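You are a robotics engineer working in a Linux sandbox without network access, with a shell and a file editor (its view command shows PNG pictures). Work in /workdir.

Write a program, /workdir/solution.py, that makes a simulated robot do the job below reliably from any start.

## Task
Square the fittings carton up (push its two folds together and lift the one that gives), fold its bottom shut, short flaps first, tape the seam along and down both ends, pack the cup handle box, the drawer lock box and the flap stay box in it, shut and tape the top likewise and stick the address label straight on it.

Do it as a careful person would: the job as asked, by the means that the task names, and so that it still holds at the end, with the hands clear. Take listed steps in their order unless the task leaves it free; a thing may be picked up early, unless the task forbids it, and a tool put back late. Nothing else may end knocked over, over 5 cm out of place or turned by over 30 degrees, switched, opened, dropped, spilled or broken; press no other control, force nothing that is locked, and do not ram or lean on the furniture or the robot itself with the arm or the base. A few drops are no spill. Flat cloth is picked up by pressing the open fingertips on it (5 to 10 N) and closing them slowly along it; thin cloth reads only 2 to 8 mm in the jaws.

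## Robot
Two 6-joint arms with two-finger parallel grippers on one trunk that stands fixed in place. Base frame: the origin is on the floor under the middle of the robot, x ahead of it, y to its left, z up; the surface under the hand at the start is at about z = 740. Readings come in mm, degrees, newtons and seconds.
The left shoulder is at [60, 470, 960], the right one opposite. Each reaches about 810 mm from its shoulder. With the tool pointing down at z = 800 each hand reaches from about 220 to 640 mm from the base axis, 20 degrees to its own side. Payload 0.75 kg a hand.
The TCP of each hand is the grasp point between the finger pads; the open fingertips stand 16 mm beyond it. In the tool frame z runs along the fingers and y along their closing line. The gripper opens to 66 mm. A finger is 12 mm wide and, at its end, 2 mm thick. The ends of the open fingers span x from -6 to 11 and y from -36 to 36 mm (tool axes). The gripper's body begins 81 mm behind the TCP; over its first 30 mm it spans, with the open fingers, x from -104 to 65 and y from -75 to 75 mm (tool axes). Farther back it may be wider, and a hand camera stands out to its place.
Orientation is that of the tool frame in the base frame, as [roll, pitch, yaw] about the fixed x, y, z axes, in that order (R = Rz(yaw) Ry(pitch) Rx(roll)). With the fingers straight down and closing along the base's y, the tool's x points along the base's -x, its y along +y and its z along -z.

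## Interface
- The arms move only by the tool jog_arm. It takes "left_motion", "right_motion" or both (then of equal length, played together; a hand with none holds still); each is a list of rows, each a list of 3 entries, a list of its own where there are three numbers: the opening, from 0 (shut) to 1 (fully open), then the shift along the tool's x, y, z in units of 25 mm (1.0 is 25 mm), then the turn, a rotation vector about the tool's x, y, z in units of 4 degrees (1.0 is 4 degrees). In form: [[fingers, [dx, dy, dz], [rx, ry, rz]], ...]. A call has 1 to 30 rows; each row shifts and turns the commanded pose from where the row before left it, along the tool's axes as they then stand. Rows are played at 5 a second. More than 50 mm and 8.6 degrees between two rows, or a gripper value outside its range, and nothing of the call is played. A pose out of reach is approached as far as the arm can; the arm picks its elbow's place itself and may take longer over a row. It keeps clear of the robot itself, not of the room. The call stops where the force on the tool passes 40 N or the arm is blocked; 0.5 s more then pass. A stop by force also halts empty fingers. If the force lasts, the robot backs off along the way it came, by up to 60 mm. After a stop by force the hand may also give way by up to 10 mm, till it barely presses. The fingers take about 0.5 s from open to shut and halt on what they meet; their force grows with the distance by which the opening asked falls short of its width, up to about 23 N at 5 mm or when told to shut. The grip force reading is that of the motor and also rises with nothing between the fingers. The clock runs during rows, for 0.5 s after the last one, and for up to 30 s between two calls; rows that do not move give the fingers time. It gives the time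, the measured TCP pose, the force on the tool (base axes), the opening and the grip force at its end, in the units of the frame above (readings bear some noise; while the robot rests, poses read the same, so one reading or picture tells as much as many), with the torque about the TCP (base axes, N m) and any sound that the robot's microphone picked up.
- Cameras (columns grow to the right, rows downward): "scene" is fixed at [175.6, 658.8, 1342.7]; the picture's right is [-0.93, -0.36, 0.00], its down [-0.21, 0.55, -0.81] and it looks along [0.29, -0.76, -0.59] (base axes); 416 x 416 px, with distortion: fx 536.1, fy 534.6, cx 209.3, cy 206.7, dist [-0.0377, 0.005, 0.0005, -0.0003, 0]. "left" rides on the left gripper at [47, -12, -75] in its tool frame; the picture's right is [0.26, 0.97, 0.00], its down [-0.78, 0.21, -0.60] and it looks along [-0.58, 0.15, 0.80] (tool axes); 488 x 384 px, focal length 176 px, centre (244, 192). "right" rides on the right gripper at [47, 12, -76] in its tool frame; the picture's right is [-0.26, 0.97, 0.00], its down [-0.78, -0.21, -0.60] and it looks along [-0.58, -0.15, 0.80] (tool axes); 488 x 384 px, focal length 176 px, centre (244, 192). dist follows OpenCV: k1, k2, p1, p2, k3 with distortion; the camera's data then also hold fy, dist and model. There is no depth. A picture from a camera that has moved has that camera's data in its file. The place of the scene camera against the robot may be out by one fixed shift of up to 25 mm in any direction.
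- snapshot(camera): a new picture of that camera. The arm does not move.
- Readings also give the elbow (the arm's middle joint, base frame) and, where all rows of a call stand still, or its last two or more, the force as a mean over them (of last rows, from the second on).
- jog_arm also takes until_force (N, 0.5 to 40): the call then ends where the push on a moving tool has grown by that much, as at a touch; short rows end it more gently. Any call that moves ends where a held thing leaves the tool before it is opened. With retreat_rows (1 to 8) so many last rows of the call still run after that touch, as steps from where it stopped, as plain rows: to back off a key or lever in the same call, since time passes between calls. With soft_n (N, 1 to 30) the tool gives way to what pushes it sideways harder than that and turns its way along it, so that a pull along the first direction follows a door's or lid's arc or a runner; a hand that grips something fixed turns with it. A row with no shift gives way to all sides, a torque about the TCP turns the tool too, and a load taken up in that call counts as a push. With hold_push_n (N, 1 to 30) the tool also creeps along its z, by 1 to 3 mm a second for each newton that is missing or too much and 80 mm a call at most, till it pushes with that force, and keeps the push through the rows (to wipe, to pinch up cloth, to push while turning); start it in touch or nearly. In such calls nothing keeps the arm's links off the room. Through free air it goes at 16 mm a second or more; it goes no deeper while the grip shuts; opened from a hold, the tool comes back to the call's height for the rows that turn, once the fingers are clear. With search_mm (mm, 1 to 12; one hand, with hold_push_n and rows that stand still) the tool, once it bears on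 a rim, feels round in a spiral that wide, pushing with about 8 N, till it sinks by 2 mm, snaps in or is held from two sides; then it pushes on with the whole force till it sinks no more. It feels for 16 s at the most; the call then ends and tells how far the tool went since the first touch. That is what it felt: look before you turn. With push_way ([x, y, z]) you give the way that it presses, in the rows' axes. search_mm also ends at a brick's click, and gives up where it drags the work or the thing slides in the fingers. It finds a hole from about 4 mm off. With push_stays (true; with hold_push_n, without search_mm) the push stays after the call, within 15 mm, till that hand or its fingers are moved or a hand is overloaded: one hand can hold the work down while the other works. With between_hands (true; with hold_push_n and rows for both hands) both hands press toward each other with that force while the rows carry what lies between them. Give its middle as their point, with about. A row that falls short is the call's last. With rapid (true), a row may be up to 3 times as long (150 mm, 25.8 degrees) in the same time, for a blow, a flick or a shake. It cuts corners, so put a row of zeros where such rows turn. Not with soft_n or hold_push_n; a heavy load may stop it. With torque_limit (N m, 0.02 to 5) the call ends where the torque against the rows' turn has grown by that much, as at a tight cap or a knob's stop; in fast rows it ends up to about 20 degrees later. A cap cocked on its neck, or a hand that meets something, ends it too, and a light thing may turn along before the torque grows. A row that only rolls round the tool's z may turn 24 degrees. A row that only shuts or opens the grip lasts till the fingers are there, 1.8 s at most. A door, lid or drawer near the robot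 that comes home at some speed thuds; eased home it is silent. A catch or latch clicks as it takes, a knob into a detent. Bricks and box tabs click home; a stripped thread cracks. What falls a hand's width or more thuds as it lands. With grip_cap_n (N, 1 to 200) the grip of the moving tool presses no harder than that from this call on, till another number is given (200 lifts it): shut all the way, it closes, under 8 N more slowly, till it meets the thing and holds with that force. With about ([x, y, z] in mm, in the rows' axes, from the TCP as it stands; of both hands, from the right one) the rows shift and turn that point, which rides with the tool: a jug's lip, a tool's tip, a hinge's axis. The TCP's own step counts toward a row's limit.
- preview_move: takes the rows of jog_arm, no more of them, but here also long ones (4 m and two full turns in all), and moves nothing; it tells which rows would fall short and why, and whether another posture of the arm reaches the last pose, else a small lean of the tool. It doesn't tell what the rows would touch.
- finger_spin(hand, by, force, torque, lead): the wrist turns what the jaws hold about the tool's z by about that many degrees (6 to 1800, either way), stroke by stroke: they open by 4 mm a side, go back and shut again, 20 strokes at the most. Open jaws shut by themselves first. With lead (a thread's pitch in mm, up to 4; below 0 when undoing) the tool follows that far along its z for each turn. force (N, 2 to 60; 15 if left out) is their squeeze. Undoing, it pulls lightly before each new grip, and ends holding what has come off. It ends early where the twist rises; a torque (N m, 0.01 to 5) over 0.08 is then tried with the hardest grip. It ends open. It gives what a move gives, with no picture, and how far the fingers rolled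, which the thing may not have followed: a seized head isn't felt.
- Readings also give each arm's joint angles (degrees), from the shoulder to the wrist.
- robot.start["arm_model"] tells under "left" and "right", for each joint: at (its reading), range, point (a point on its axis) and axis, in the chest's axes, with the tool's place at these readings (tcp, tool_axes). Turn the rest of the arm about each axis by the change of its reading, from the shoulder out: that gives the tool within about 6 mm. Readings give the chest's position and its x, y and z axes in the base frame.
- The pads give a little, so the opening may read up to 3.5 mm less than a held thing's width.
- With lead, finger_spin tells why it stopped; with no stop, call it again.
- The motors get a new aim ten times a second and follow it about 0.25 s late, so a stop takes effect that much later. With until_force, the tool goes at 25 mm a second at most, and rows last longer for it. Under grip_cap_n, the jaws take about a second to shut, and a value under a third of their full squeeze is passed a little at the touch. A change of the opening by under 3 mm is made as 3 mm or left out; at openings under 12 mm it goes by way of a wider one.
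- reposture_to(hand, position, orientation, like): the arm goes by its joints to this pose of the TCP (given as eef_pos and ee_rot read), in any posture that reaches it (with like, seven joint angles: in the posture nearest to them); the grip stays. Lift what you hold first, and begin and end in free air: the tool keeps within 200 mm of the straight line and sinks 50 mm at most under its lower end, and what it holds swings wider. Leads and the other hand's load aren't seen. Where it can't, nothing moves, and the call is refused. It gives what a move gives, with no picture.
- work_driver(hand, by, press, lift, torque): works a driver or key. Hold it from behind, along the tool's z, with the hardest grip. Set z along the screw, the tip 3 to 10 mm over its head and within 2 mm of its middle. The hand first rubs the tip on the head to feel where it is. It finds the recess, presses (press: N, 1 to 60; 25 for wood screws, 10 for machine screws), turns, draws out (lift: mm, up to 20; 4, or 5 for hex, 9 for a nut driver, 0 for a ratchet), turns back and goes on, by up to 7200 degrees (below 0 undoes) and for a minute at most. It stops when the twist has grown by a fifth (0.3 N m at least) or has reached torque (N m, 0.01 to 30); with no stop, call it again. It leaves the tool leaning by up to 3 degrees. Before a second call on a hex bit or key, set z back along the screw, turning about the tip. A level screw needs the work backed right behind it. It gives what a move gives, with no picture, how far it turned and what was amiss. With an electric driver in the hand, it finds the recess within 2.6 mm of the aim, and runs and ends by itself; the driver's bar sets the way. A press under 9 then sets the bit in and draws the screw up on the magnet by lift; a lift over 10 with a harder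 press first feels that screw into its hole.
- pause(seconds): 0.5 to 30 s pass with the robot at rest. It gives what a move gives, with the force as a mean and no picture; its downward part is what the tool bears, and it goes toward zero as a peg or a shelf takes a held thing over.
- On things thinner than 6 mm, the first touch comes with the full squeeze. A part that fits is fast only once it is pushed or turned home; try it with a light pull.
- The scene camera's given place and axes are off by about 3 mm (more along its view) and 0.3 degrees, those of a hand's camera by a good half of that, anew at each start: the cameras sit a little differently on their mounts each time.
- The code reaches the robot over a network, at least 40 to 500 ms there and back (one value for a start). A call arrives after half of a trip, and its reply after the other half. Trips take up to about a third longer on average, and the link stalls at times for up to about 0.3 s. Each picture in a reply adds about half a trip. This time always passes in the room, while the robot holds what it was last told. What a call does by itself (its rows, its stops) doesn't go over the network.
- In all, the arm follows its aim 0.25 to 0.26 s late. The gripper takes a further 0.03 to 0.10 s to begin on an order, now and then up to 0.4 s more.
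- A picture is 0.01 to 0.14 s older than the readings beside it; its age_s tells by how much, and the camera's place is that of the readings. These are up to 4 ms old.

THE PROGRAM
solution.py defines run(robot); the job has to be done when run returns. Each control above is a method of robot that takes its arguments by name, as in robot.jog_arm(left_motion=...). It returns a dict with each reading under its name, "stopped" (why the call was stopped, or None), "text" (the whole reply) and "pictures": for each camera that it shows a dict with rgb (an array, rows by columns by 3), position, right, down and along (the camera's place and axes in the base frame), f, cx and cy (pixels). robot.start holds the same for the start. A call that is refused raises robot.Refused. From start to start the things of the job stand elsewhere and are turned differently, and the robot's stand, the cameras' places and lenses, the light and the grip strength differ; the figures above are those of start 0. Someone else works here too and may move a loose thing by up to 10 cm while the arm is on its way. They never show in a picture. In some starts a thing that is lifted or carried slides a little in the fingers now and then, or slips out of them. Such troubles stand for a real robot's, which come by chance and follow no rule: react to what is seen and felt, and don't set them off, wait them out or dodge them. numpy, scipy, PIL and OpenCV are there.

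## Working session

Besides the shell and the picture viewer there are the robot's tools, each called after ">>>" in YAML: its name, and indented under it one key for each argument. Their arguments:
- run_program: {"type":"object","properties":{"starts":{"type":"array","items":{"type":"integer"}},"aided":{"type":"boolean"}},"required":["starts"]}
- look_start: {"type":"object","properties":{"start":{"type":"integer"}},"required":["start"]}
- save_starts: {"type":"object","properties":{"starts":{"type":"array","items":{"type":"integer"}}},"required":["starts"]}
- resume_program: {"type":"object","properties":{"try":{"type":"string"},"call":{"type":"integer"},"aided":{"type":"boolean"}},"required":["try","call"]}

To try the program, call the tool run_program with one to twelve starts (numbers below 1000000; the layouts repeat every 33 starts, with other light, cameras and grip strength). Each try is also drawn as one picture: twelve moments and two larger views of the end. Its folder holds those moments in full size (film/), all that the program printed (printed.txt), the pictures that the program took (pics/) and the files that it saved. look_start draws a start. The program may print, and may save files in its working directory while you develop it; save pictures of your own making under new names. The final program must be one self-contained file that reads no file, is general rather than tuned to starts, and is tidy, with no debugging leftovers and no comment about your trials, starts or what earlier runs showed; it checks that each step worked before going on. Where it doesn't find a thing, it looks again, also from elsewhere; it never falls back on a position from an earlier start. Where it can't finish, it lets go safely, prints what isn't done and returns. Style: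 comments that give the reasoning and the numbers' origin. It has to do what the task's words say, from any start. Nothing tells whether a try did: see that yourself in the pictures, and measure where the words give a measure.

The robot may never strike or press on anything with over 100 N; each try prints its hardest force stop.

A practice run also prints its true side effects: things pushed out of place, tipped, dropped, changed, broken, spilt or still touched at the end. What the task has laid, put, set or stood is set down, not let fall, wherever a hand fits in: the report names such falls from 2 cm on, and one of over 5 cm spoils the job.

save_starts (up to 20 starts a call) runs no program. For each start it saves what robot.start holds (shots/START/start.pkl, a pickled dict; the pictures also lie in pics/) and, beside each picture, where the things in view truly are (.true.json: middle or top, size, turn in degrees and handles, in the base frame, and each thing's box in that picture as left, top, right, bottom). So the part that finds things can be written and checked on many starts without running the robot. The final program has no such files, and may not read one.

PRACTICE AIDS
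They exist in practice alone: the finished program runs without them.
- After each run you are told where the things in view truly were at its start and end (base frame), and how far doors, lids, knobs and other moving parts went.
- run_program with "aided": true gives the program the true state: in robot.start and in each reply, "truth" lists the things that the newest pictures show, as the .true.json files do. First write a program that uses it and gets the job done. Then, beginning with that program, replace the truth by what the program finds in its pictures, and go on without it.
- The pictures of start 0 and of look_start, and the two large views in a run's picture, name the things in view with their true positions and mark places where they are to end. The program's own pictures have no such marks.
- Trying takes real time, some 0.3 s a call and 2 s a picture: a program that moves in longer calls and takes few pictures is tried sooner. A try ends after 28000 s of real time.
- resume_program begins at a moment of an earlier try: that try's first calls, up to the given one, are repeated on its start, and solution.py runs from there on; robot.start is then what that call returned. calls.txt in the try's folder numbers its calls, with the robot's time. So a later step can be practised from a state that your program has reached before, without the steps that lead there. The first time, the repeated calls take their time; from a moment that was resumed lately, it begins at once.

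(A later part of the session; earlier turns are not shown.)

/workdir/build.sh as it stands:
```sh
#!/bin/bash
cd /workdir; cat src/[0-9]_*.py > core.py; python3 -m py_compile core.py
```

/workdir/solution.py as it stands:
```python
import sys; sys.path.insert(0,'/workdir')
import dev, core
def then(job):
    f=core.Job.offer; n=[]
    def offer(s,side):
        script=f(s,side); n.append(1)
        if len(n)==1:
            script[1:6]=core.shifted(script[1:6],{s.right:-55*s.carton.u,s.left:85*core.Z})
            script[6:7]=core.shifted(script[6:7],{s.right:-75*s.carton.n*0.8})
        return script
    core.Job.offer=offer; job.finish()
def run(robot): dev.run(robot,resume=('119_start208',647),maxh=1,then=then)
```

```bash
cd /workdir; cat src/0_head.py src/1_motion.py
```

```text
"""Makes up the fittings carton, packs three boxes in it, tapes it and labels it.

The hands first survey the table. Marks that both cameras see give the errors of the joints' readings, so
that all later moves are made in the true base frame. Things are found by laying the outlines of their
shapes over the colours in the pictures.

From then on the program looks at the carton, does the step that its state calls for, and looks again: so
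each step is checked by the next look, and after a slip or a shove the work goes on from what is there.

Lengths are in mm, angles in degrees, forces in newtons. The sizes of things are measured on the things.
"""
from contextlib import suppress
from functools import cache, partial
from itertools import combinations, islice, product
from typing import NamedTuple

import cv2
import numpy as np
from scipy.optimize import minimize
from scipy.sparse import csr_matrix
from scipy.sparse.csgraph import connected_components
from scipy.spatial.transform import Rotation

X, Y, Z = np.eye(3)
TABLE = 740.0


class Hitch(Exception):
    """A step did not go as planned. The caller backs off, looks again and retries."""


class Failure(Exception):
    """Something has gone wrong that can't be made good."""


def demand(condition, trouble):
    if not condition:
        raise Hitch(trouble)


# ---------------------------------------------------------------- geometry

def sin(degrees):
    return np.sin(np.radians(degrees))


def cos(degrees):
    return np.cos(np.radians(degrees))


def wrap(degrees, period=360.0):
    return (degrees + period / 2) % period - period / 2


def size(v):
    return float(np.linalg.norm(v))


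def unit(v):
    return np.asarray(v, float) / size(v)


def point(xy, z):
    return np.array([xy[0], xy[1], z], float)


def heading(degrees):
    return np.array([cos(degrees), sin(degrees), 0.0])


def bearing(v):
    return float(np.degrees(np.arctan2(v[1], v[0])))


def turn(axis, degrees):
    x, y, z = unit(axis)
    K = np.array([[0, -z, y], [z, 0, -x], [-y, x, 0]])
    return np.eye(3) + sin(degrees) * K + (1 - cos(degrees)) * K @ K


def rotation(vector):
    return Rotation.from_rotvec(vector, degrees=True).as_matrix()


def rotation_vector(R):
    return Rotation.from_matrix(R).as_rotvec(degrees=True)


def frame(z, x):
    z = unit(z)
    x = unit(x - z * (x @ z))
    return np.column_stack([x, np.cross(z, x), z])


def lean(way, degrees, camera_up=False):
    """Fingers down, tipped towards the level direction `way`, the jaws closing across it."""
    up = way * cos(degrees) + Z * sin(degrees)
    return frame(way * sin(degrees) - Z * cos(degrees), up if camera_up else -up)


def between(a, b, share):
    return a[0] + (b[0] - a[0]) * share, a[1] @ rotation(rotation_vector(a[1].T @ b[1]) * share)


def steps(a, b, mm, degrees):
    return int(np.ceil(max(size(b[0] - a[0]) / mm, size(rotation_vector(a[1].T @ b[1])) / degrees, 1)))


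# ---------------------------------------------------------------- arms

TIPS = 16.0     # the fingertips stand this far beyond the TCP
JAWS = 66.0     # widest opening


class Aim(NamedTuple):
    """A waypoint: the place of the fingertips' middle, the tool's axes, the opening in mm
    (None: as it is), a force to put on the work, and where it acts, measured from the tips."""
    p: np.ndarray
    R: np.ndarray
    gap: float = None
    push: np.ndarray = np.zeros(3)
    at: np.ndarray = np.zeros(3)

    def moved(self, by):
        return self._replace(p=self.p + by)

    def opened(self, gap):
        return self._replace(gap=gap)


class Arm:
    """One arm: its links and ranges (those of the robot's arm_model), and what it was last told."""
    LOW = np.array([-175.0, -104, 26, -175, -105, -175])   # the elbow is kept 15 degrees off straight
    HIGH = np.array([175.0, 70, 178, 175, 126, 175])
    UPPER, FORE, HAND = np.array([60.0, 0, 300]), 300.0, 199.7 + TIPS
    GIVE = np.array([0.6, 0.25, 0.27, 0.5, 0.4, 3.5])   # degrees per N m, measured by pressing

    def __init__(self, name):
        self.name = name
        self.side = 1 if name == "left" else -1
        self.shoulder = np.array([60.0, 470.0 * self.side, 960.0])
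        self.offset = np.zeros(6)    # true joint angles less the readings
        self.mount = np.zeros(6)     # the camera's true seat against the given one: mm, degrees
        self.trim = np.zeros(6)      # the lag that the friction model leaves over
        self.drift = np.zeros(6)     # the way in which each joint last moved, -1 to 1
        self.cast = None             # the camera's colour cast
        self.load = 0.0, np.zeros(3)   # the weight in the jaws, and its middle in the tool's axes
        self.aim = self.q = self.command = None

    def chain(self, q):
        """The tips' pose, with a point on each joint's axis and that axis."""
        s = -self.side
        R1 = turn(Z, s * q[0])
        R2 = R1 @ turn(Y, q[1])
        R3 = R2 @ turn(Y, q[2])
        R4 = R3 @ turn(Z, s * q[3])
        R = R4 @ turn(Y, q[4]) @ turn(Z, s * q[5])
        elbow = self.shoulder + R2 @ self.UPPER
        wrist = elbow + R3[:, 2] * self.FORE
        points = np.array([self.shoulder, self.shoulder, elbow, elbow, wrist, wrist])
        axes = np.array([s * Z, R1[:, 1], R1[:, 1], s * R3[:, 2], R4[:, 1], s * R[:, 2]])
        return wrist + R[:, 2] * self.HAND, R, points, axes

    def solve(self, p, R):
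        """The joint angles for a pose, with the wrist bent either way; none if out of reach."""
        s, w = -self.side, p - R[:, 2] * self.HAND - self.shoulder
        a, b, d = size(self.UPPER), self.FORE, size(w)
        if d > a + b - 3:
            return []
        kink = np.arctan2(self.UPPER[0], self.UPPER[2])
        q2 = np.arctan2(size(w[:2]), w[2]) - np.arccos((a * a + d * d - b * b) / (2 * a * d)) - kink
        q3 = np.pi - np.arccos((a * a + b * b - d * d) / (2 * a * b)) + kink
        M = (turn(Z, bearing(w)) @ turn(Y, np.degrees(q2 + q3))).T @ R
        return [np.degrees([s * np.arctan2(w[1], w[0]), q2, q3, s * np.arctan2(k * M[1, 2], k * M[0, 2]),
                            k * np.arccos(np.clip(M[2, 2], -1, 1)), s * np.arctan2(k * M[2, 1], -k * M[2, 0])])
                for k in (1, -1)]

    def room(self, q):
        """Degrees to the nearest joint end, or to the straight wrist, where the arm can't follow. The robot goes by its readings."""
        q = q - self.offset
        return min((q - self.LOW).min(), (self.HIGH - q).min(), abs(q[4]) - 8)

    def follow(self, q, aims):
        """The least room on straight lines from the joint angles q through the aims."""
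        least, last = self.room(q), self.chain(q)[:2]
        for aim in aims:
            n = steps(last, aim, 40, 8)
            if n > 21:   # half a turn might be made either way round
                return -np.inf
            for k in range(1, n + 1):
                options = self.solve(*between(last, aim, k / n))
                if not options or np.abs(options[int(q[4] < 0)] - q).max() > 70:
                    return -np.inf
                q = options[int(q[4] < 0)]
                least = min(least, self.room(q))
            last = aim
        return least

    def told(self, q, aim):
        """The pose to ask for so that the soft joints end at q, pushing as the aim says."""
        p, R, points, axes = self.chain(q)
        elbow, wrist = points[2], points[4]
        # Link masses in kg and the lags in degrees are fitted to readings of free moves:
        # each joint trails by its friction, the shoulder's growing with the weight that it bears.
        masses = ((0.8, 0.3 * self.shoulder + 0.7 * elbow), (0.75, (elbow + wrist) / 2), (1.05, wrist + R[:, 2] * 66))
        weight = 9.81e-3 * sum(m * (c - self.shoulder) @ np.cross(axes[1], Z) for m, c in masses)
        lag = -self.drift * np.array([0.08, 0.065 * weight + 0.22, 0.45, 0.0, 0.2, 0.1])
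        lag[1] += 0.065 * weight - 0.1
        for force, at in ((aim.push, aim.at), (Z * self.load[0], R @ self.load[1])):
            lag -= self.GIVE * np.sum(axes * np.cross((p + at - points) / 1000, force), axis=1)
        p, R = self.chain(q - self.offset - lag - self.trim)[:2]
        return p - R[:, 2] * TIPS, R


class Body:
    """Both arms, moved in the true base frame."""

    def __init__(self, robot):
        self.robot, self.reply, self.heard = robot, robot.start, ""
        self.left, self.right = self.arms = Arm("left"), Arm("right")
        self.take_stock()

    def joints(self, arm):
        return np.delete(self.reply[arm.name + "_joint angles"], 2)   # the third is a dummy

    def read(self, arm):
        return (np.array(self.reply[arm.name + "_eef_pos"]),
                Rotation.from_euler("xyz", self.reply[arm.name + "_ee_rot"], degrees=True).as_matrix())

    def gap(self, arm):
        return self.reply[arm.name + "_opening"]

    def force(self, arm):
        return np.array(self.reply[arm.name + "_wrist_force"])

    def pose(self, arm):
        """Where the fingertips truly are."""
        p, R = self.read(arm)
        return corrected(arm, self.joints(arm), arm.offset, p + R[:, 2] * TIPS, R)

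    def lag(self, arm):
        """How far the point at which the hand pushes is from where it should be."""
        p, R = self.pose(arm)
        return p + R @ arm.aim.R.T @ arm.aim.at - arm.aim.p - arm.aim.at

    def take_stock(self):
        """At the start and after a stop the commanded pose is the measured one."""
        for arm in self.arms:
            arm.command = self.read(arm)
            self.reckon(arm)

    def reckon(self, arm):
        arm.q, arm.aim = self.joints(arm) + arm.offset, Aim(*self.pose(arm), arm.aim.gap if arm.aim else JAWS)

    def trim(self, *arms):
        """In free air, what a hand falls short by is added to its later commands."""
        for arm in arms or self.arms:
            arm.trim = np.clip(arm.trim + self.joints(arm) + arm.offset - arm.q, -2.5, 2.5)

    def call(self, name, **arguments):
        try:
            self.reply = getattr(self.robot, name)(**arguments)
        except self.robot.Refused as refusal:
            raise Hitch(f"{name} was refused: {refusal}") from None
        self.heard += self.reply.get("heard", "")

    def move(self, plan, mm=35, degrees=7, rest=1, holding=None, **options):
        """Takes each arm of the plan through its aims on straight lines, the arms in step, at so
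        many mm and degrees a row. `holding` is the width of a thing that must stay in the jaws."""
        plan = {arm: [aims] if isinstance(aims, Aim) else list(aims) for arm, aims in plan.items()}
        count = max(map(len, plan.values()))
        plan = {arm: aims + aims[-1:] * (count - len(aims)) for arm, aims in plan.items()}
        for _ in range(4):
            rows = self.lay_out(plan, mm, degrees, rest)
            leg = self.play(rows, options)
            demand(not holding or min(map(self.gap, plan)) > holding - 9, "the thing has left the fingers")
            if leg is None:
                return
            # Springy card or a box just let go counts as a held thing leaving: go on from there.
            plan = {arm: aims[leg:] for arm, aims in plan.items()}
        raise Hitch("the move keeps being stopped")

    def lay_out(self, plan, mm, degrees, rest):
        """Rows of (number of the leg, {arm: (aim, joint angles)})."""
        rows, last = [], {arm: (arm.aim, arm.q) for arm in plan}
        for leg, ends in enumerate(zip(*plan.values())):
            begins = [last[arm][0] for arm in plan]
            n = max(steps(a, b, mm, degrees) for a, b in zip(begins, ends))
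            for share in np.arange(1, n + 1) / n:
                for arm, a, b in zip(plan, begins, ends):
                    aim = Aim(*between(a, b, share), a.gap if b.gap is None else b.gap,
                              a.push + (b.push - a.push) * share, a.at + (b.at - a.at) * share)
                    options = arm.solve(aim.p, aim.R)
                    if not options:
                        raise Hitch(f"the {arm.name} hand can't reach {aim.p.round()}")
                    last[arm] = aim, min(options, key=lambda q: size(q - last[arm][1]))
                rows.append((leg, dict(last)))
        return rows + rows[-1:] * rest

    def play(self, rows, options):
        """Plays the rows; gives the leg at which a held thing left the tool, if one did."""
        while rows:
            arms, legs = list(rows[0][1]), []
            before = {arm: (arm.aim, arm.q, arm.command, arm.drift) for arm in arms}
            motions = {arm.name + "_motion": [] for arm in arms}
            while rows and len(legs) <= 27:
                (leg, row), rows = rows[0], rows[1:]
                told = {}
                for arm, (aim, q) in row.items():
                    arm.drift = np.clip(arm.drift + (q - arm.q) / 0.4, -1, 1)
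                    arm.aim, arm.q, told[arm] = aim, q, arm.told(q, aim)
                n = max(steps(arm.command, told[arm], 49, 8.4) for arm in arms)
                legs += [leg] * n
                for arm in arms:
                    for k in range(n, 0, -1):
                        (p0, R0), (p, R) = arm.command, between(arm.command, told[arm], 1 / k)
                        motions[arm.name + "_motion"].append([float(arm.aim.gap / JAWS), (R0.T @ (p - p0) / 25).tolist(),
                                                              (rotation_vector(R0.T @ R) / 4).tolist()])
                        arm.command = p, R
            try:
                self.call("jog_arm", **motions, **options)
            except Hitch:
                for arm, state in before.items():
                    arm.aim, arm.q, arm.command, arm.drift = state
                raise
            stopped = self.reply["stopped"]
            short = [text for key, text in self.reply.items() if "out of reach" in key]
            if stopped:
                self.take_stock()
                if "held thing" not in stopped:
                    raise Hitch(stopped)
                return legs[int(stopped.split("row ")[1].split()[0].strip(":")) - 1]
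            if short:   # the commanded pose is now unknown: a move by the joints to where the arm is sets it anew
                for arm in arms:
                    self.reckon(arm)
                    self.reposture(arm, arm.q)
                raise Hitch(short[0])
        return None

    def rise(self, arm, z=1010):
        """Straight up, as far as the reach allows."""
        for top in np.arange(z, arm.aim.p[2], -30):
            if arm.follow(arm.q, [arm.aim.moved(Z * (top - arm.aim.p[2]))]) > 0:
                return self.move({arm: Aim(point(arm.aim.p, top), arm.aim.R)})

    def enter(self, plan, **options):
        """Brings each arm through free air to the first of its aims, with the wrist bent the way
        that leaves room for the others too. If no straight line leads there, it goes by its joints."""
        plan = {arm: [aims] if isinstance(aims, Aim) else aims for arm, aims in plan.items()}
        for arm, aims in plan.items():
            if arm.follow(arm.q, aims) <= 3:
                self.change_posture(arm, aims)
        straight = {arm: aims[0] for arm, aims in plan.items()
                    if steps(arm.aim, aims[0], 0.1, 0.1) > 1 or aims[0].gap not in (None, arm.aim.gap)}
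        if straight:
            self.move(straight, **options)

    def change_posture(self, arm, aims):
        """By the joints to well above the first aim. Where the even path of the joints strays 200 mm from the
        straight line or sinks by 50, the robot takes another that can't be foreseen: so it goes in stages that don't."""
        def even(q):
            path = np.array([arm.chain(q)[0] for q in np.linspace(arm.q, q, 9)])
            line = np.linspace(path[0], path[-1], 9)
            return max(map(size, path - line)) < 140 and path[:, 2].min() > line[:, 2].min() - 30

        postures = [(2 * min(arm.follow(q, aims), 10) + up / 20 - size(q - arm.q) / 50, q)
                    for up in (0, 40, 80, 120) if aims[0].p[2] + up < 1100 or not up for q in arm.solve(aims[0].p + Z * up, aims[0].R)]
        merit, goal = max(postures, key=lambda posture: posture[0], default=(-np.inf, None))
        demand(merit > -16, f"the {arm.name} hand can't work at {aims[0].p.round()}")
        self.rise(arm, 1040)
        for _ in range(12):
            stages = sorted(filter(even, np.linspace(goal, arm.q, 8, endpoint=False)), key=lambda q: abs(q[4]) < 12)   # a straight wrist last
            if not any(self.reposture(arm, q) for q in [*stages, goal]):
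                break
            if size(goal - arm.q) < 0.01:
                return
        raise Hitch(f"the {arm.name} arm finds no way to {aims[0].p.round()}")

    def reposture(self, arm, q):
        """Whether the robot has found a way to these joint angles."""
        arm.drift, arm.trim = np.clip((q - arm.q) / 0.4, -1, 1), np.zeros(6)
        aim = Aim(*arm.chain(q)[:2], arm.aim.gap)
        p, R = arm.told(q, aim)
        try:
            self.call("reposture_to", hand=arm.name, position=p.tolist(), like=np.insert(q - arm.offset, 2, 0).tolist(),
                      orientation=Rotation.from_matrix(R).as_euler("xyz", degrees=True).tolist())
        except Hitch:
            return False
        if self.reply["stopped"]:
            self.take_stock()
            raise Hitch(self.reply["stopped"])
        arm.aim, arm.q, arm.command = aim, q, (p, R)
        return True

    def picture(self, arm):
        return View(self.robot.snapshot(camera=arm.name)["pictures"][arm.name], arm, self)


def corrected(arm, readings, offset, p, R):
    """A pose that rides on the hand, moved from where the motors place it to where it is."""
    p0, R0 = arm.chain(readings)[:2]
    p1, R1 = arm.chain(readings + offset)[:2]
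    return p1 + R1 @ R0.T @ (p - p0), R1 @ R0.T @ R
```

```bash
cd /workdir; ls -d */ ; ls runs 2>/dev/null | tail; ls tries 2>/dev/null | tail -8; cat rs.sh; cat fresh.py; ls -t tmp/*.py | head -12
```

```text
__pycache__/
pics/
runs/
shots/
src/
start0/
tmp/
118_start229
118_start250
119_start206
119_start208
119_start209
119_start212
119_start213
120_start208
121_start208
122_start208
#!/bin/bash
# rs.sh run call [extra args] : make solution.py resume
cd /workdir; ./build.sh; cat > solution.py <<F
import sys; sys.path.insert(0,'/workdir')
import dev
def run(robot): dev.run(robot,resume=('$1',$2),${3:-maxh=0})
F
import sys; sys.path.insert(0,'/workdir')
import dev
def run(robot): dev.run(robot,maxh=8)
tmp/e204.py
tmp/e203.py
tmp/e202.py
tmp/plate.py
tmp/lab.py
tmp/e201.py
tmp/r209.py
tmp/e200.py
tmp/mcpark.py
tmp/ends.py
tmp/r208.py
tmp/cand_A.py
```

```bash
cd /workdir; cat src/4_job.py
```

```text
# ---------------------------------------------------------------- the job

# Survey poses: the tips' place, the way and angle of the lean, and a roll about the fingers. Between
# them every joint turns widely, and both cameras see the leaflet, the boxes and the carton.
SURVEY = {"left": [((300, 230, 980), 0, -12, 0), ((400, 330, 970), -75, 40, 0), ((450, 150, 940), -100, 25, -30),
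                   ((350, 30, 950), -10, 35, 0), ((300, 120, 1000), 30, 20, 20), ((430, 200, 1010), -30, -5, 0)],
          "right": [((300, -300, 980), 0, -12, 0), ((420, -470, 970), 60, 35, 0), ((470, -300, 950), 100, 25, 30),
                    ((340, -240, 950), 15, 35, 0), ((300, -400, 1000), -25, 15, -20), ((430, -480, 1010), 20, -5, 0)]}
REST = {"left": (310, 330, 1000.0), "right": (310, -450, 1000.0)}
DEPTH, OFF_MIDDLE = 25.0, 12.0   # the fingertips on a box: below its top, and from its middle when it is packed
PLATE = Block(60, 0, 0, 240, 1300, 150)   # the arms' base plate, with the 20 mm that the robot keeps from it


def gaze(target, way, tilt, far):
    """The fingers point at the target: the camera sees best along them."""
    R = lean(heading(way), tilt)
    return Aim(target - R @ (20, 0, far), R, JAWS)


def hover(aim):
    """Well above the aim, and drawn back as the hand leans, or the arm would have to stretch for it."""
    return aim.moved(Z * 90 - aim.R[:, 2] * (40, 40, 0))


def reachable(arm, aims, room=5):
    aims = [aims] if isinstance(aims, Aim) else aims
    return any(arm.follow(q, aims[1:]) > room for q in arm.solve(*aims[0][:2]))


class Hands:
    """Ways of moving and looking that all the steps share."""

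    plate = PLATE

    def __init__(self, robot):
        self.body = Body(robot)
        self.left, self.right = self.arms = self.body.arms
        self.move, self.rise = self.body.move, self.body.rise

    def both(self, pose, *stations):
        """The plan that takes each arm through pose(arm, *station) for each station."""
        return {arm: [pose(arm, *station) for station in stations] for arm in self.arms}

    def approach(self, plan, **options):
        """Through free air to the plan's first aims, and on through the rest, ready for exact work."""
        self.body.enter(plan)
        if any(len(aims) > 1 for aims in plan.values()):
            self.move(plan, **options)
        demand(max(size(self.body.lag(arm)) for arm in plan) < 22, "something is in the hand's way")
        self.body.trim(*plan)

    def settle(self, arm):
        """In free air: friction leaves a hand up to 5 mm off its aim, which is asked for again till it is there."""
        for _ in range(3):
            if size(self.body.lag(arm)) > 1.5:
                self.body.trim(arm)
                self.move({arm: arm.aim})

    def bear(self, plan, force):
        """From 9 mm above its aim each hand sinks till it presses with this force; gives how far above the aim
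        that is. Fingertips that can't slide are stiff, 4 N for each mm, so no picture is exact enough for it."""
        free, heights = {arm: self.body.force(arm)[2] for arm in plan}, dict.fromkeys(plan, 9.0)
        for _ in range(14):
            self.move({arm: aim.moved(Z * heights[arm]) for arm, aim in plan.items()}, 8)
            missing = {arm: force - self.body.force(arm)[2] + free[arm] for arm in plan}
            if max(missing.values()) < 0:
                return heights
            for arm in plan:
                heights[arm] -= np.clip(missing[arm] / 3, 1.5, 4) * (missing[arm] >= 0)
        raise Hitch("there is nothing under the fingertips")

    def look(self, plan):
        self.body.enter(plan)
        return self.pictures(*plan)

    def vantage(self, arm, target, way, tilt, far=210):
        """The pose for a look at the target that comes nearest to this way and tilt."""
        for back, (swing, by) in product((0, 80, 160), sorted(product(range(-60, 61, 15), range(-20, 51, 10)), key=size)):
            aim = gaze(target, way + swing, tilt + by, far + back)
            if reachable(arm, aim, 10):
                return aim
        raise Hitch(f"the {arm.name} hand can't get a look at {target.round()}")

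    def pictures(self, *arms):
        return [self.body.picture(arm) for arm in arms]

    def grip(self, arm, gap=0):
        self.move({arm: arm.aim.opened(gap)}, rest=3)

    def rest(self, *arms):
        """Up, and out of the way of the other arm."""
        for arm in arms:
            self.rise(arm)
        self.body.enter({arm: Aim(np.array(REST[arm.name]), lean(X, 0), JAWS) for arm in arms})

    def withdraw(self):
        """After a hitch: lets go, and backs out along the fingers."""
        for arm in self.arms:
            self.body.reckon(arm)
            arm.load, arm.trim = (0.0, np.zeros(3)), np.zeros(6)
        for way_out, arm in product((lambda arm: self.grip(arm, min(JAWS, self.body.gap(arm) + 25)),
                                     lambda arm: self.move({arm: arm.aim.moved(Z * 15 - arm.aim.R[:, 2] * 50)}, mm=12),
                                     self.rest), self.arms):
            with suppress(Hitch):
                way_out(arm)

    def attempt(self, step, *arguments, tries=4):
        """Every step begins by looking, so after a hitch it can simply be begun again. The robot keeps off its
        plate by its readings, which are out by a centimetre: where it objects, the plate is given more room."""
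        for tries_left in range(tries - 1, -1, -1):
            try:
                return step(*arguments)
            except Hitch as hitch:
                print(f"{step.__name__.replace('_', ' ')}: {hitch}")
                self.plate = self.plate._replace(x=self.plate.x + 8) if "robot's body" in str(hitch) else PLATE
                self.withdraw()
                if not tries_left:
                    raise


class Bench(Hands):
    """What is known of the things on the table, and the handling of the small boxes."""

    kerb = 165   # boxes to the left of this leave the hands all the room that they can use; it gives way on a narrow table

    def survey(self):
        views = self.pictures(*self.arms)
        for poses in zip(SURVEY["left"], SURVEY["right"]):
            views += self.look({arm: Aim(np.array(p, float), lean(heading(way), tilt) @ turn(Z, roll))
                                for arm, (p, way, tilt, roll) in zip(self.arms, poses)})
        demand(calibrate(self.arms, views) > 40, "too little is to be seen to check the arms by")
        for arm in self.arms:
            self.body.reckon(arm)
        self.near_edge, self.left_edge = find_table(views)
        self.feeder, self.label = find_feeder(views[::2], (self.near_edge + 120, 780), (-100, self.left_edge - 40))
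        self.carton = find_flat_carton(views[1::2])
        self.gun = find_gun(views[1::2], self.carton)
        self.boxes = {colour: find_box(views[2::2], colour, self.screen) for colour in BOXES}

    @property
    def screen(self):
        """What is left out of a picture when a box is looked for: the feeder hides them, and the gun is red too."""
        return [block.corners() for block in (self.feeder, self.label, *self.gun.blocks())]

    def sweep(self, arm):
        """Views of this arm's side of the table, for a thing that isn't where it was."""
        self.rest(*self.arms)
        return [view for p, way, tilt, roll in SURVEY[arm.name]
                for view in self.look({arm: Aim(np.array(p, float) + Z * 60, lean(heading(way), tilt) @ turn(Z, roll))})]

    def obstacles(self, *but):
        """All that stands on the table but the named things. The flat carton is in no hand's way."""
        carton = [self.carton.block()] if self.carton.lower_shut and "carton" not in but else []
        return [self.feeder, self.label, *self.gun.blocks(), *carton] + [box for colour, box in self.boxes.items() if colour not in but]

    def clear(self, aims, *but, off_plate=0):
        points = hand(aims)
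        return all(thing.distance(points) > 4 for thing in [self.plate._replace(x=self.plate.x + off_plate), *self.obstacles(*but)])

    def drag(self, routes, force=7):
        """Presses the shut fingertips on a thing's top and draws it along the routes."""
        self.approach({arm: [hover(aims[0]), aims[0].moved(Z * 25)] for arm, aims in routes.items()})
        heights = self.bear({arm: aims[0] for arm, aims in routes.items()}, 4)
        self.move({arm: [aim._replace(push=force * (0.4 * unit(aims[-1].p - aims[0].p + 1e-3) - Z)).moved(Z * heights[arm]) for aim in aims]
                   for arm, aims in routes.items()}, 14, 5)
        self.move({arm: [Aim(arm.aim.p + Z * 8, arm.aim.R), hover(Aim(*arm.aim[:2]))] for arm in routes}, 20)

    def pressing(self, arm, places, top, but="carton", tilts=(15, 0, -20, 30, 37, 45, 55)):
        """Aims for dragging through these places, leaning no more than need be; None if there are none."""
        for tilt, swing in product(tilts, (0, 25, -25, 50, -50, 12, -12, 37, -37)):
            aims = [Aim(point(xy, top), lean(heading(bearing(point(xy, 0) - arm.shoulder) + swing), tilt), 0) for xy in places]
            if reachable(arm, [hover(aims[0]), *aims, hover(aims[-1])]) and self.clear(aims, but):
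                return aims
        return None

    # ---- boxes

    def grip_on(self, box, way, offset, tilt=0, slack=20):
        """Jaws across the box, `offset` from its middle along `way`."""
        way = heading(box.yaw + way)
        return Aim(point(box.at() + way * offset, TABLE + box.height - DEPTH), lean(way, tilt), min(JAWS, box.width + slack))

    def can_grip(self, aim, *gone):
        return self.clear([aim], *gone) and reachable(self.left, [aim.moved(Z * 120), aim])

    def grips(self, colour, box):
        return ((way, offset, tilt, slack) for slack, tilt, offset, way in product((20, 9), (0, 20, 35), (0, 20, -20), (0, 180))
                if self.can_grip(self.grip_on(box, way, offset, tilt, slack), colour))

    def packing_grips(self, colour, box, margin=0):
        """The ways in which it can be gripped for packing, when the carton stands by and the boxes before it are gone."""
        gone = list(BOXES)[:list(BOXES).index(colour) + 1]
        carton = self.carton if self.carton.lower_shut else Carton(max(305, self.near_edge + 90), 10, 90, lower_shut=1)
        return [way for way in (0, 180) if self.can_grip(aim := self.grip_on(box, way, OFF_MIDDLE, 0, 20 + 2 * margin), *gone)
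                and carton.block().distance(hand([aim])) > 4 + margin]

    def locate(self, colour):
        """Looks at a box from above its last place, and for it if it isn't there."""
        box = self.boxes[colour]
        views = self.look({self.left: self.vantage(self.left, box.at(), bearing(box.at() - self.left.shoulder), 10, 190)})
        try:
            self.boxes[colour] = find_box(views, colour, self.screen)
        except Hitch:
            self.boxes[colour] = find_box(self.sweep(self.left), colour, self.screen)

    def take(self, colour, *grip):
        """Grips a box, after a last look from just above it."""
        arm, box = self.left, self.boxes[colour]
        self.rise(arm, 880)
        self.approach({arm: [self.grip_on(box, *grip).moved(Z * up) for up in (120, 70)]})
        seen = self.boxes[colour] = find_box(self.pictures(arm), colour, self.screen, box)
        demand(size(np.subtract(seen, box)[:3]) < 15, f"the {BOX_NAMES[colour]} has been moved")
        aim = self.grip_on(seen, *grip)
        self.approach({arm: aim.moved(Z * 32)}, mm=15)
        self.move({arm: aim}, mm=8, until_force=20)
        self.grip(arm)
        demand(abs(self.body.gap(arm) - box.width + 2) < 5, f"the {BOX_NAMES[colour]} isn't in the jaws")

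    def parking(self, colour):
        """Places on the left of the table, clear of the hands' work on the carton. The nearest come first,
        but a row that is filled from the near edge on leaves the most room for the others."""
        box = self.boxes[colour]
        spots = [box._replace(x=x, y=y, yaw=yaw) for x in np.arange(260, 640, 15) for y in np.arange(155, 420, 15) for yaw in (0, 45, 90, 135)]
        spots.sort(key=lambda spot: size(np.subtract(spot, box)[:2]) + spot.x + abs(spot.yaw - 90) / 2)
        for self.kerb in range(self.kerb, 119, -15):
            if found := list(islice((spot for spot in spots if self.parked(colour, spot, 6)), 12)):
                return found
        return []

    def parked(self, colour, box, margin=0):
        """It lies beyond the kerb, can be gripped when its turn comes, and leaves room to grip those before it."""
        rim, before = box.rim(), [self.boxes[other] for other in list(self.boxes)[:list(self.boxes).index(colour)]]
        return (rim[:, 1].min() > self.kerb + margin and box.y < self.left_edge - 25 - margin and box.x > self.near_edge + 25 + margin
                and all(thing.distance(rim) > 15 + 2 * margin for thing in self.obstacles(colour))
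                and self.packing_grips(colour, box, margin)
                and all(box.distance(hand([self.grip_on(other, way, OFF_MIDDLE)])) > 4 + margin
                        for other in before if other.y > self.kerb for way in (0, 180)))

    def park(self, colour):
        """Sets a box aside. One that the fingers can't get round is first drawn out by its top."""
        self.locate(colour)
        for _ in range(5):
            box = self.boxes[colour]
            if self.parked(colour, box):
                return
            spots = self.parking(colour)
            demand(spots, f"there is no room for the {BOX_NAMES[colour]}")
            for spot, grip, by in product(spots, self.grips(colour, box), (0, 180)):
                spot = spot._replace(yaw=spot.yaw + by)
                start, end = self.grip_on(box, *grip), self.grip_on(spot, *grip)
                passed = [thing.height for thing in self.obstacles(colour)
                          if thing.distance(np.linspace(box.at(), spot.at(), 12)) < 70]
                route = [aim.moved(Z * up).opened(0) for aim, up in zip((start, start, end, end), (0, *[max(passed, default=12) + 15] * 2, 12))]
                passing = [Aim(*between(*route[1:3], share), box.width) for share in np.linspace(0, 1, 7)]
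                if self.can_grip(end, colour) and self.clear(passing, colour) and reachable(self.left, [start.moved(Z * 120), *route]):
                    self.take(colour, *grip)
                    self.boxes[colour] = box._replace(x=(box.x + spot.x) / 2, y=(box.y + spot.y) / 2)
                    self.move({self.left: route[1:]}, mm=25, holding=box.width)
                    self.move({self.left: end.opened(0)}, mm=5, rest=0)
                    self.grip(self.left, end.gap)
                    self.move({self.left: end.moved(Z * 90)}, mm=20)
                    self.boxes[colour] = spot
                    self.boxes[colour] = find_box(self.pictures(self.left), colour, self.screen, spot)
                    break
            else:
                self.draw_out(colour)
        demand(self.parked(colour, self.boxes[colour]), f"the {BOX_NAMES[colour]} is still in the way")

    def draw_out(self, colour):
        """Either hand draws it to the nearest place where the left one can grip it, if need be by one end or pushing the carton."""
        box = self.boxes[colour]

        @cache
        def goal(far, way, pushing):
            there = box._replace(x=box.x + far * cos(way), y=box.y + far * sin(way))
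            swept = np.concatenate([box.rim() + far * share * heading(way) for share in (0.25, 0.5, 0.75, 1)])
            return (there.x > self.near_edge + 20 and there.y < self.left_edge - 30
                    and all(thing.distance(swept) > 3 for thing in self.obstacles(colour) + [self.carton.block()] * (not pushing))
                    and len(list(islice(self.grips(colour, there), 4))) == 4 and there)

        for along, pushing, far, way, arm in product((0, 28, -28), (False, True), (40, 80, 120, 160, 200), range(0, 360, 20), self.arms):
            places = box.at(along) + np.outer(np.linspace(-8, far - 8, 5), heading(way))
            if goal(far, way, pushing) and (aims := self.pressing(arm, places, TABLE + box.height, colour)):
                self.rest(*self.arms)
                self.drag({arm: aims}, 8)
                self.boxes[colour] = goal(far, way, pushing)
                self.rest(self.right)
                return self.locate(colour)
        raise Hitch(f"the {BOX_NAMES[colour]} can't be got at")

    def clear_the_way(self):
        for colour in sorted(self.boxes, key=lambda colour: size(self.boxes[colour].at() - (250, 300, TABLE))):
            if not self.parked(colour, self.boxes[colour]):
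                with suppress(Hitch):   # then the work on the carton has to go round it
                    self.attempt(self.park, colour)
```

```bash
cd /workdir; for r in 120 121 122; do echo $r; ls runs/${r}_start208/pics | tail -12 | tr '\n' ' '; echo; tail -12 runs/${r}_start208/printed.txt | cut -c1-200; done; cat tmp/off.py; cat dev.py | head -120
```

```text
120
744_right.json 744_right.png 746_left.json 746_left.png 747_right.json 747_right.png 752_right.json 752_right.png 756_right.json 756_right.png 764_right.json 764_right.png 
121
746_right.json 746_right.png 748_left.json 748_left.png 749_right.json 749_right.png 754_right.json 754_right.png 758_right.json 758_right.png 766_right.json 766_right.png 
122
760_right.json 760_right.png 765_left.json 765_left.png 767_left.json 767_left.png 769_left.json 769_left.png 772_left.json 772_left.png 773_right.json 773_right.png 
address: the label isn't on the carton
"""offline helpers"""
import sys; sys.path.insert(0,'/workdir')
import dev, core, numpy as np, cv2, time, pickle, glob, json
from core import *
class Stub:
    def __init__(s,start): s.start=start
def replay(run,upto=10**9):
    """body, list of (n,view,truth)"""
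    L=dev.load(run); b=Body(Stub(L[0][3])); out=[]; T={}
    for n,name,k,r in L:
        if n>upto: break
        for t in r.get('truth') or []: T[t['name']]=t
        if 'left_eef_pos' in r: b.reply=r
        for cam,pic in (r.get('pictures') or {}).items():
            if cam!='scene':
                a=b.left if cam=='left' else b.right
                v=View(pic,a,b); v.n=n; v.truth=dict(T); v.fresh={t['name']:t for t in r.get('truth') or []}; out.append(v)
    return b,out
def mont(ims,name,cols=4,sc=1):
    ims=[cv2.resize(a,None,fx=sc,fy=sc,interpolation=cv2.INTER_AREA if sc<1 else cv2.INTER_CUBIC) for a in ims]
    ims=[np.dstack([a]*3) if a.ndim==2 else a for a in ims]
    H=max(a.shape[0] for a in ims); W=max(a.shape[1] for a in ims); M=np.zeros(((len(ims)+cols-1)//cols*H,cols*W,3),np.uint8)
    for i,a in enumerate(ims): M[i//cols*H:i//cols*H+a.shape[0],i%cols*W:i%cols*W+a.shape[1]]=a
    cv2.imwrite('/workdir/tmp/'+name+'.png',M[:,:,::-1])
def views(run,cp=None,cprun=None):
    """views of a run by call number, with the calibration of a checkpoint"""
    fs=sorted(glob.glob(f'/workdir/runs/{cprun or run}*/cp/{cp or "*"}.pkl')); job=pickle.load(open(fs[0],'rb')); b=job.body; out={}; T={}
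    for n,name,k,r in dev.load(run):
        for t in r.get('truth') or []: T[t['name']]=t
        if 'left_eef_pos' in r: b.reply=r
        if name=='snapshot':
            cam=k['camera']
            if cam!='scene':
                v=View(r['pictures'][cam],b.left if cam=='left' else b.right,b); v.truth=dict(T); out[n]=v
    return job,out
def over(v,parts,covers=(),col=(0,255,0),a=None):
    a=v.rgb.copy() if a is None else a; cv2.drawContours(a,cv2.findContours(v.outline(parts,covers),cv2.RETR_LIST,cv2.CHAIN_APPROX_NONE)[0],-1,col,1); return a
def lay(l): return ((np.clip(l,-1,1)+1)*127).astype(np.uint8)
"""development harness around core.py: logs calls, pictures, truth; checkpoints for resume"""
import sys,os,pickle,glob,traceback,time
sys.path.insert(0,'/workdir')
import numpy as np, cv2, core
np.set_printoptions(precision=1,suppress=True,linewidth=160)
LOG=None; TAP=None
def say(*a):
    global LOG
    if LOG is None: LOG=open('log.txt','w',buffering=1)
    print(*a,file=LOG)
class Tap:
    def __init__(s,robot,n=0):
        global TAP; TAP=s
        s.robot=robot; s.start=robot.start; s.Refused=robot.Refused; s.n=n; s.truth={}; s.fresh={}; s.out=open('calls.pkl','wb'); s.note('start',{},s.start); s.body=None
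        os.makedirs('my',exist_ok=True)
    def note(s,name,k,r):
        s.fresh={t['name']:t for t in r.get('truth') or []}; s.truth.update(s.fresh)
        pickle.dump((s.n,name,k,r),s.out); s.out.flush()
    def __getattr__(s,name):
        def f(**k):
            try: r=getattr(s.robot,name)(**k)
            except s.Refused as e: say('   REFUSED',name,e); raise
            s.n+=1; s.note(name,k,r)
            if name=='snapshot': cv2.imwrite(f"my/{s.n:03d}_{k['camera']}.png",r['pictures'][k['camera']]['rgb'][:,:,::-1])
            if r.get('stopped'): say('   STOP',r['stopped'][:110])
            for key in r:
                if 'out of reach' in key or key=='heard': say('  ',key[:24],r[key])
            return r
        return f
def line(b,arms,tag=''):
    r=b.reply
    say(f"#{TAP.n} {tag}t{r['clock']:.0f}",' | '.join(f"{a.name[0]} {a.aim.p.round().astype(int)} e{b.lag(a).round().astype(int)} F{np.round(r.get(a.name+'_mean force',r[a.name+'_wrist_force'])).astype(int)} o{b.gap(a):.0f}" for a in arms))
_move=core.Body.move
def move(s,plan,*a,**k):
    try: return _move(s,plan,*a,**k)
    finally: line(s,list(plan))
core.Body.move=move
def load(run):
    d=run if os.path.isdir(run) else glob.glob(f'/workdir/runs/{run}*')[0]; f=open(d+'/calls.pkl','rb'); L=[]
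    while True:
        try: L.append(pickle.load(f))
        except EOFError: return L

# ---- job harness
def tstate():
    o=[]
    if not TAP: return ""
    for n,t in sorted(TAP.fresh.items()):
        if 'now' in t: o.append(n.replace('fittings carton ','').replace(' flap','').replace(' bottom','B').replace(' top','T').replace(' wall','W')+'=%g'%round(t['now']))
    t=TAP.fresh.get('fittings carton inside')
    return (f"in{np.round(t['top']).astype(int)} {t['yaw']:.0f} " if t else '')+' '.join(x for x in o if not x.endswith(('=0','=-0')))
def logged(name,extra=None):
    f=getattr(core,name)
    def g(*a,**k):
        try: r=f(*a,**k)
        except core.Hitch as e: say('  ',name,'FAILED',e,AGREE[-1:]); overlay(name); raise
        say('  ',name,np.round(np.array(r,float),1),extra(a,r) if extra else ''); overlay(name); return r
    setattr(core,name,g)
def tr(n):
    t=TAP and TAP.truth.get(n); return f"true {t['handles'][0] if 'handles' in t else t['centre']} {t['yaw']} {t.get('tilt')}" if t else ''
AGREE=[]
_ag=core.Match.agreement
LASTM=[]
def ag(s,n): r=_ag(s,n); AGREE.append(r); LASTM[:]=[s,n]; return r
def overlay(name):
    if not LASTM or not TAP: return
    m,n=LASTM; ims=[]
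    for v,l in list(zip(m.views,m.layers))[:4]:
        a=v.rgb[:,:,::-1].copy(); cv2.drawContours(a,cv2.findContours(v.outline(*m.shape(n)),cv2.RETR_LIST,cv2.CHAIN_APPROX_NONE)[0],-1,(0,255,0),1)
        ims.append(np.vstack([a[::1],cv2.cvtColor(((l+1)*127).astype(np.uint8),cv2.COLOR_GRAY2BGR)]))
    cv2.imwrite(f'my/ov_{TAP.n:03d}_{name}.jpg',np.hstack(ims)); LASTM.clear()
core.Match.agreement=ag
REF=[]
_rf=core.Match.refine
def rf(s,g,*a,**k): r=_rf(s,g,*a,**k); REF.append((r-np.array(g,float))[:3].round(1)); return r
core.Match.refine=rf
last=lambda:'agree %.2f '%AGREE[-1]
logged('find_carton',lambda a,r:last()+tstate()); logged('find_box',lambda a,r:last()+a[1]+' '+tr(core.BOX_NAMES[a[1]])); logged('find_gun',lambda a,r:last()+tr('red tape gun'))
logged('find_feeder',lambda a,r:last()+tr('label feeder')); logged('find_table'); logged('calibrate'); logged('still_there',lambda a,r:last()+str(REF[-1]))
_fg=core.find_grasp
def fg(*a):
    try: r=_fg(*a)
    except core.Hitch: say('   find_grasp FAILED',AGREE[-1:]); overlay('grasp'); raise
    R=a[2]@r[1].T; say('   find_grasp',r[0].round(1),core.rotation_vector(r[1]@core.Taper.usual_grasp[1].T).round(1),last(),'handle',(a[1]-R@r[0]).round(),tr('red tape gun')); overlay('grasp'); return r
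core.find_grasp=fg
for n in ('label_skew','label_seen','tape_seen'):
    if hasattr(core,n): logged(n,lambda a,r,n=n:(last() if AGREE else '')+tr('address label' if 'label' in n else 'red tape gun'))
def checkpoint(job,tag):
    b=job.body; r=b.robot; b.robot=None; reply=b.reply; b.reply={k:v for k,v in reply.items() if k!='pictures'}; views=job.__dict__.pop('views',None)
    os.makedirs('cp',exist_ok=True); pickle.dump(job,open(f'cp/{TAP.n}.pkl','wb')); b.robot=r; job.views=views
    say(f'== CP {TAP.n} {tag} t{reply["clock"]:.0f}')
_next=core.Job.next_step; SEEN=[]
def next_step(s):
    checkpoint(s,''); r=_next(s); say('== STEP',r and r.__name__)
    SEEN.append(r and r.__name__)
    if r and (r.__name__ in STOP or TAP.n>LIMIT or SEEN[-20:]==[r.__name__]*20): raise SystemExit
    return r
next_step.__name__='next_step'; core.Job.next_step=next_step
_wd=core.Hands.withdraw; HITCHES=[]
def withdraw(s):
    say('== HITCH',repr(sys.exc_info()[1])); HITCHES.append(1)
    if len(HITCHES)>MAXH: raise SystemExit
    _wd(s)
core.Hands.withdraw=withdraw
STOP=(); LIMIT=10**6; MAXH=3
def run(robot,resume=None,stop=(),maxh=3,limit=10**6,then=None):
    global STOP,MAXH,LIMIT; STOP,MAXH,LIMIT=stop,maxh,limit
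    try:
        if resume:
            job=pickle.load(open(glob.glob(f'/workdir/runs/{resume[0]}*/cp/{resume[1]}.pkl')[0],'rb')); job.body.robot=Tap(robot,resume[1]); job.rise=job.body.rise
            job.gun,job.gun_home=(g._replace(lie=0) if g and g[3]==1 else g for g in (job.gun,job.gun_home))
            then(job) if then else job.finish()
        else: core.run(Tap(robot))
    except SystemExit: say('== stopped')
    except Exception: say(traceback.format_exc()[-600:])
```

```bash
cd /workdir; grep -n "label_skew" -B3 runs/122_start208/log.txt | cut -c1-200 | tail -30; ls runs/122_start208/my | grep label; python3 - <<'E'
import cv2,glob,numpy as np
fs=sorted(glob.glob('/workdir/runs/122_start208/my/ov_*label*'))+sorted(glob.glob('/workdir/runs/120_start208/my/ov_*label_skew*'))[:1]
print(fs)
ims=[cv2.imread(f) for f in fs]
cv2.imwrite('/workdir/tmp/a.png',np.hstack(ims)[:,:1960])
E
```

```text
44-#683 t1246 r [ 413 -171  860] e[2 0 0] F[ 0  1 -3] o40
45-#684 t1248 r [ 469 -139  938] e[ 1 -1  0] F[-4 -2 -1] o0
46-#685 t1250 r [ 456 -200 1038] e[1 1 2] F[-3 -2 -1] o66
47:   label_skew -2.7 agree 0.74 true [265.0, -121.0, 0.0] -12.0 180
48-#687 t1253 l [319 -44 948] e[-2  3  5] F[ 0 -1  1] o66 | r [ 489 -214  948] e[ 0 -1  0] F[-6 -1 -1] o66
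49-   find_carton [ 396.6 -131.1  138.7   90.    88.    90.    90.     0.     1. ] agree 0.92 backT=90 backW=93 frontT=90 leftT=90 leftW=87 rightT=91 rightW=87
50:   label_skew FAILED the label isn't on the carton [np.float64(0.0)]
--
101-   label_seen 0.0 agree 0.82 true [265.0, -121.0, 0.0] -12.0 180
102-#710 t1297 l [312 -47 948] e[ 0 -1 -3] F[0 4 0] o66 | r [ 481 -216  948] e[-2 -1 -8] F[-5 -1 -1] o66
103-   find_carton [ 396.4 -131.4  138.8   90.    88.    90.    90.     0.     1. ] agree 0.92 backT=90 backW=93 frontT=90 leftT=90 leftW=87 rightT=91 rightW=87
104:   label_skew FAILED the label isn't on the carton [np.float64(0.0)]
ov_657_label_seen.jpg
ov_686_label_skew.jpg
ov_689_label_skew.jpg
ov_705_label_seen.jpg
ov_707_label_seen.jpg
ov_709_label_seen.jpg
ov_712_label_skew.jpg
['/workdir/runs/122_start208/my/ov_657_label_seen.jpg', '/workdir/runs/122_start208/my/ov_686_label_skew.jpg', '/workdir/runs/122_start208/my/ov_689_label_skew.jpg', '/workdir/runs/122_start208/my/ov_705_label_seen.jpg', '/workdir/runs/122_start208/my/ov_707_label_seen.jpg', '/workdir/runs/122_start208/my/ov_709_label_seen.jpg', '/workdir/runs/122_start208/my/ov_712_label_skew.jpg', '/workdir/runs/120_start208/my/ov_684_label_skew.jpg']
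```

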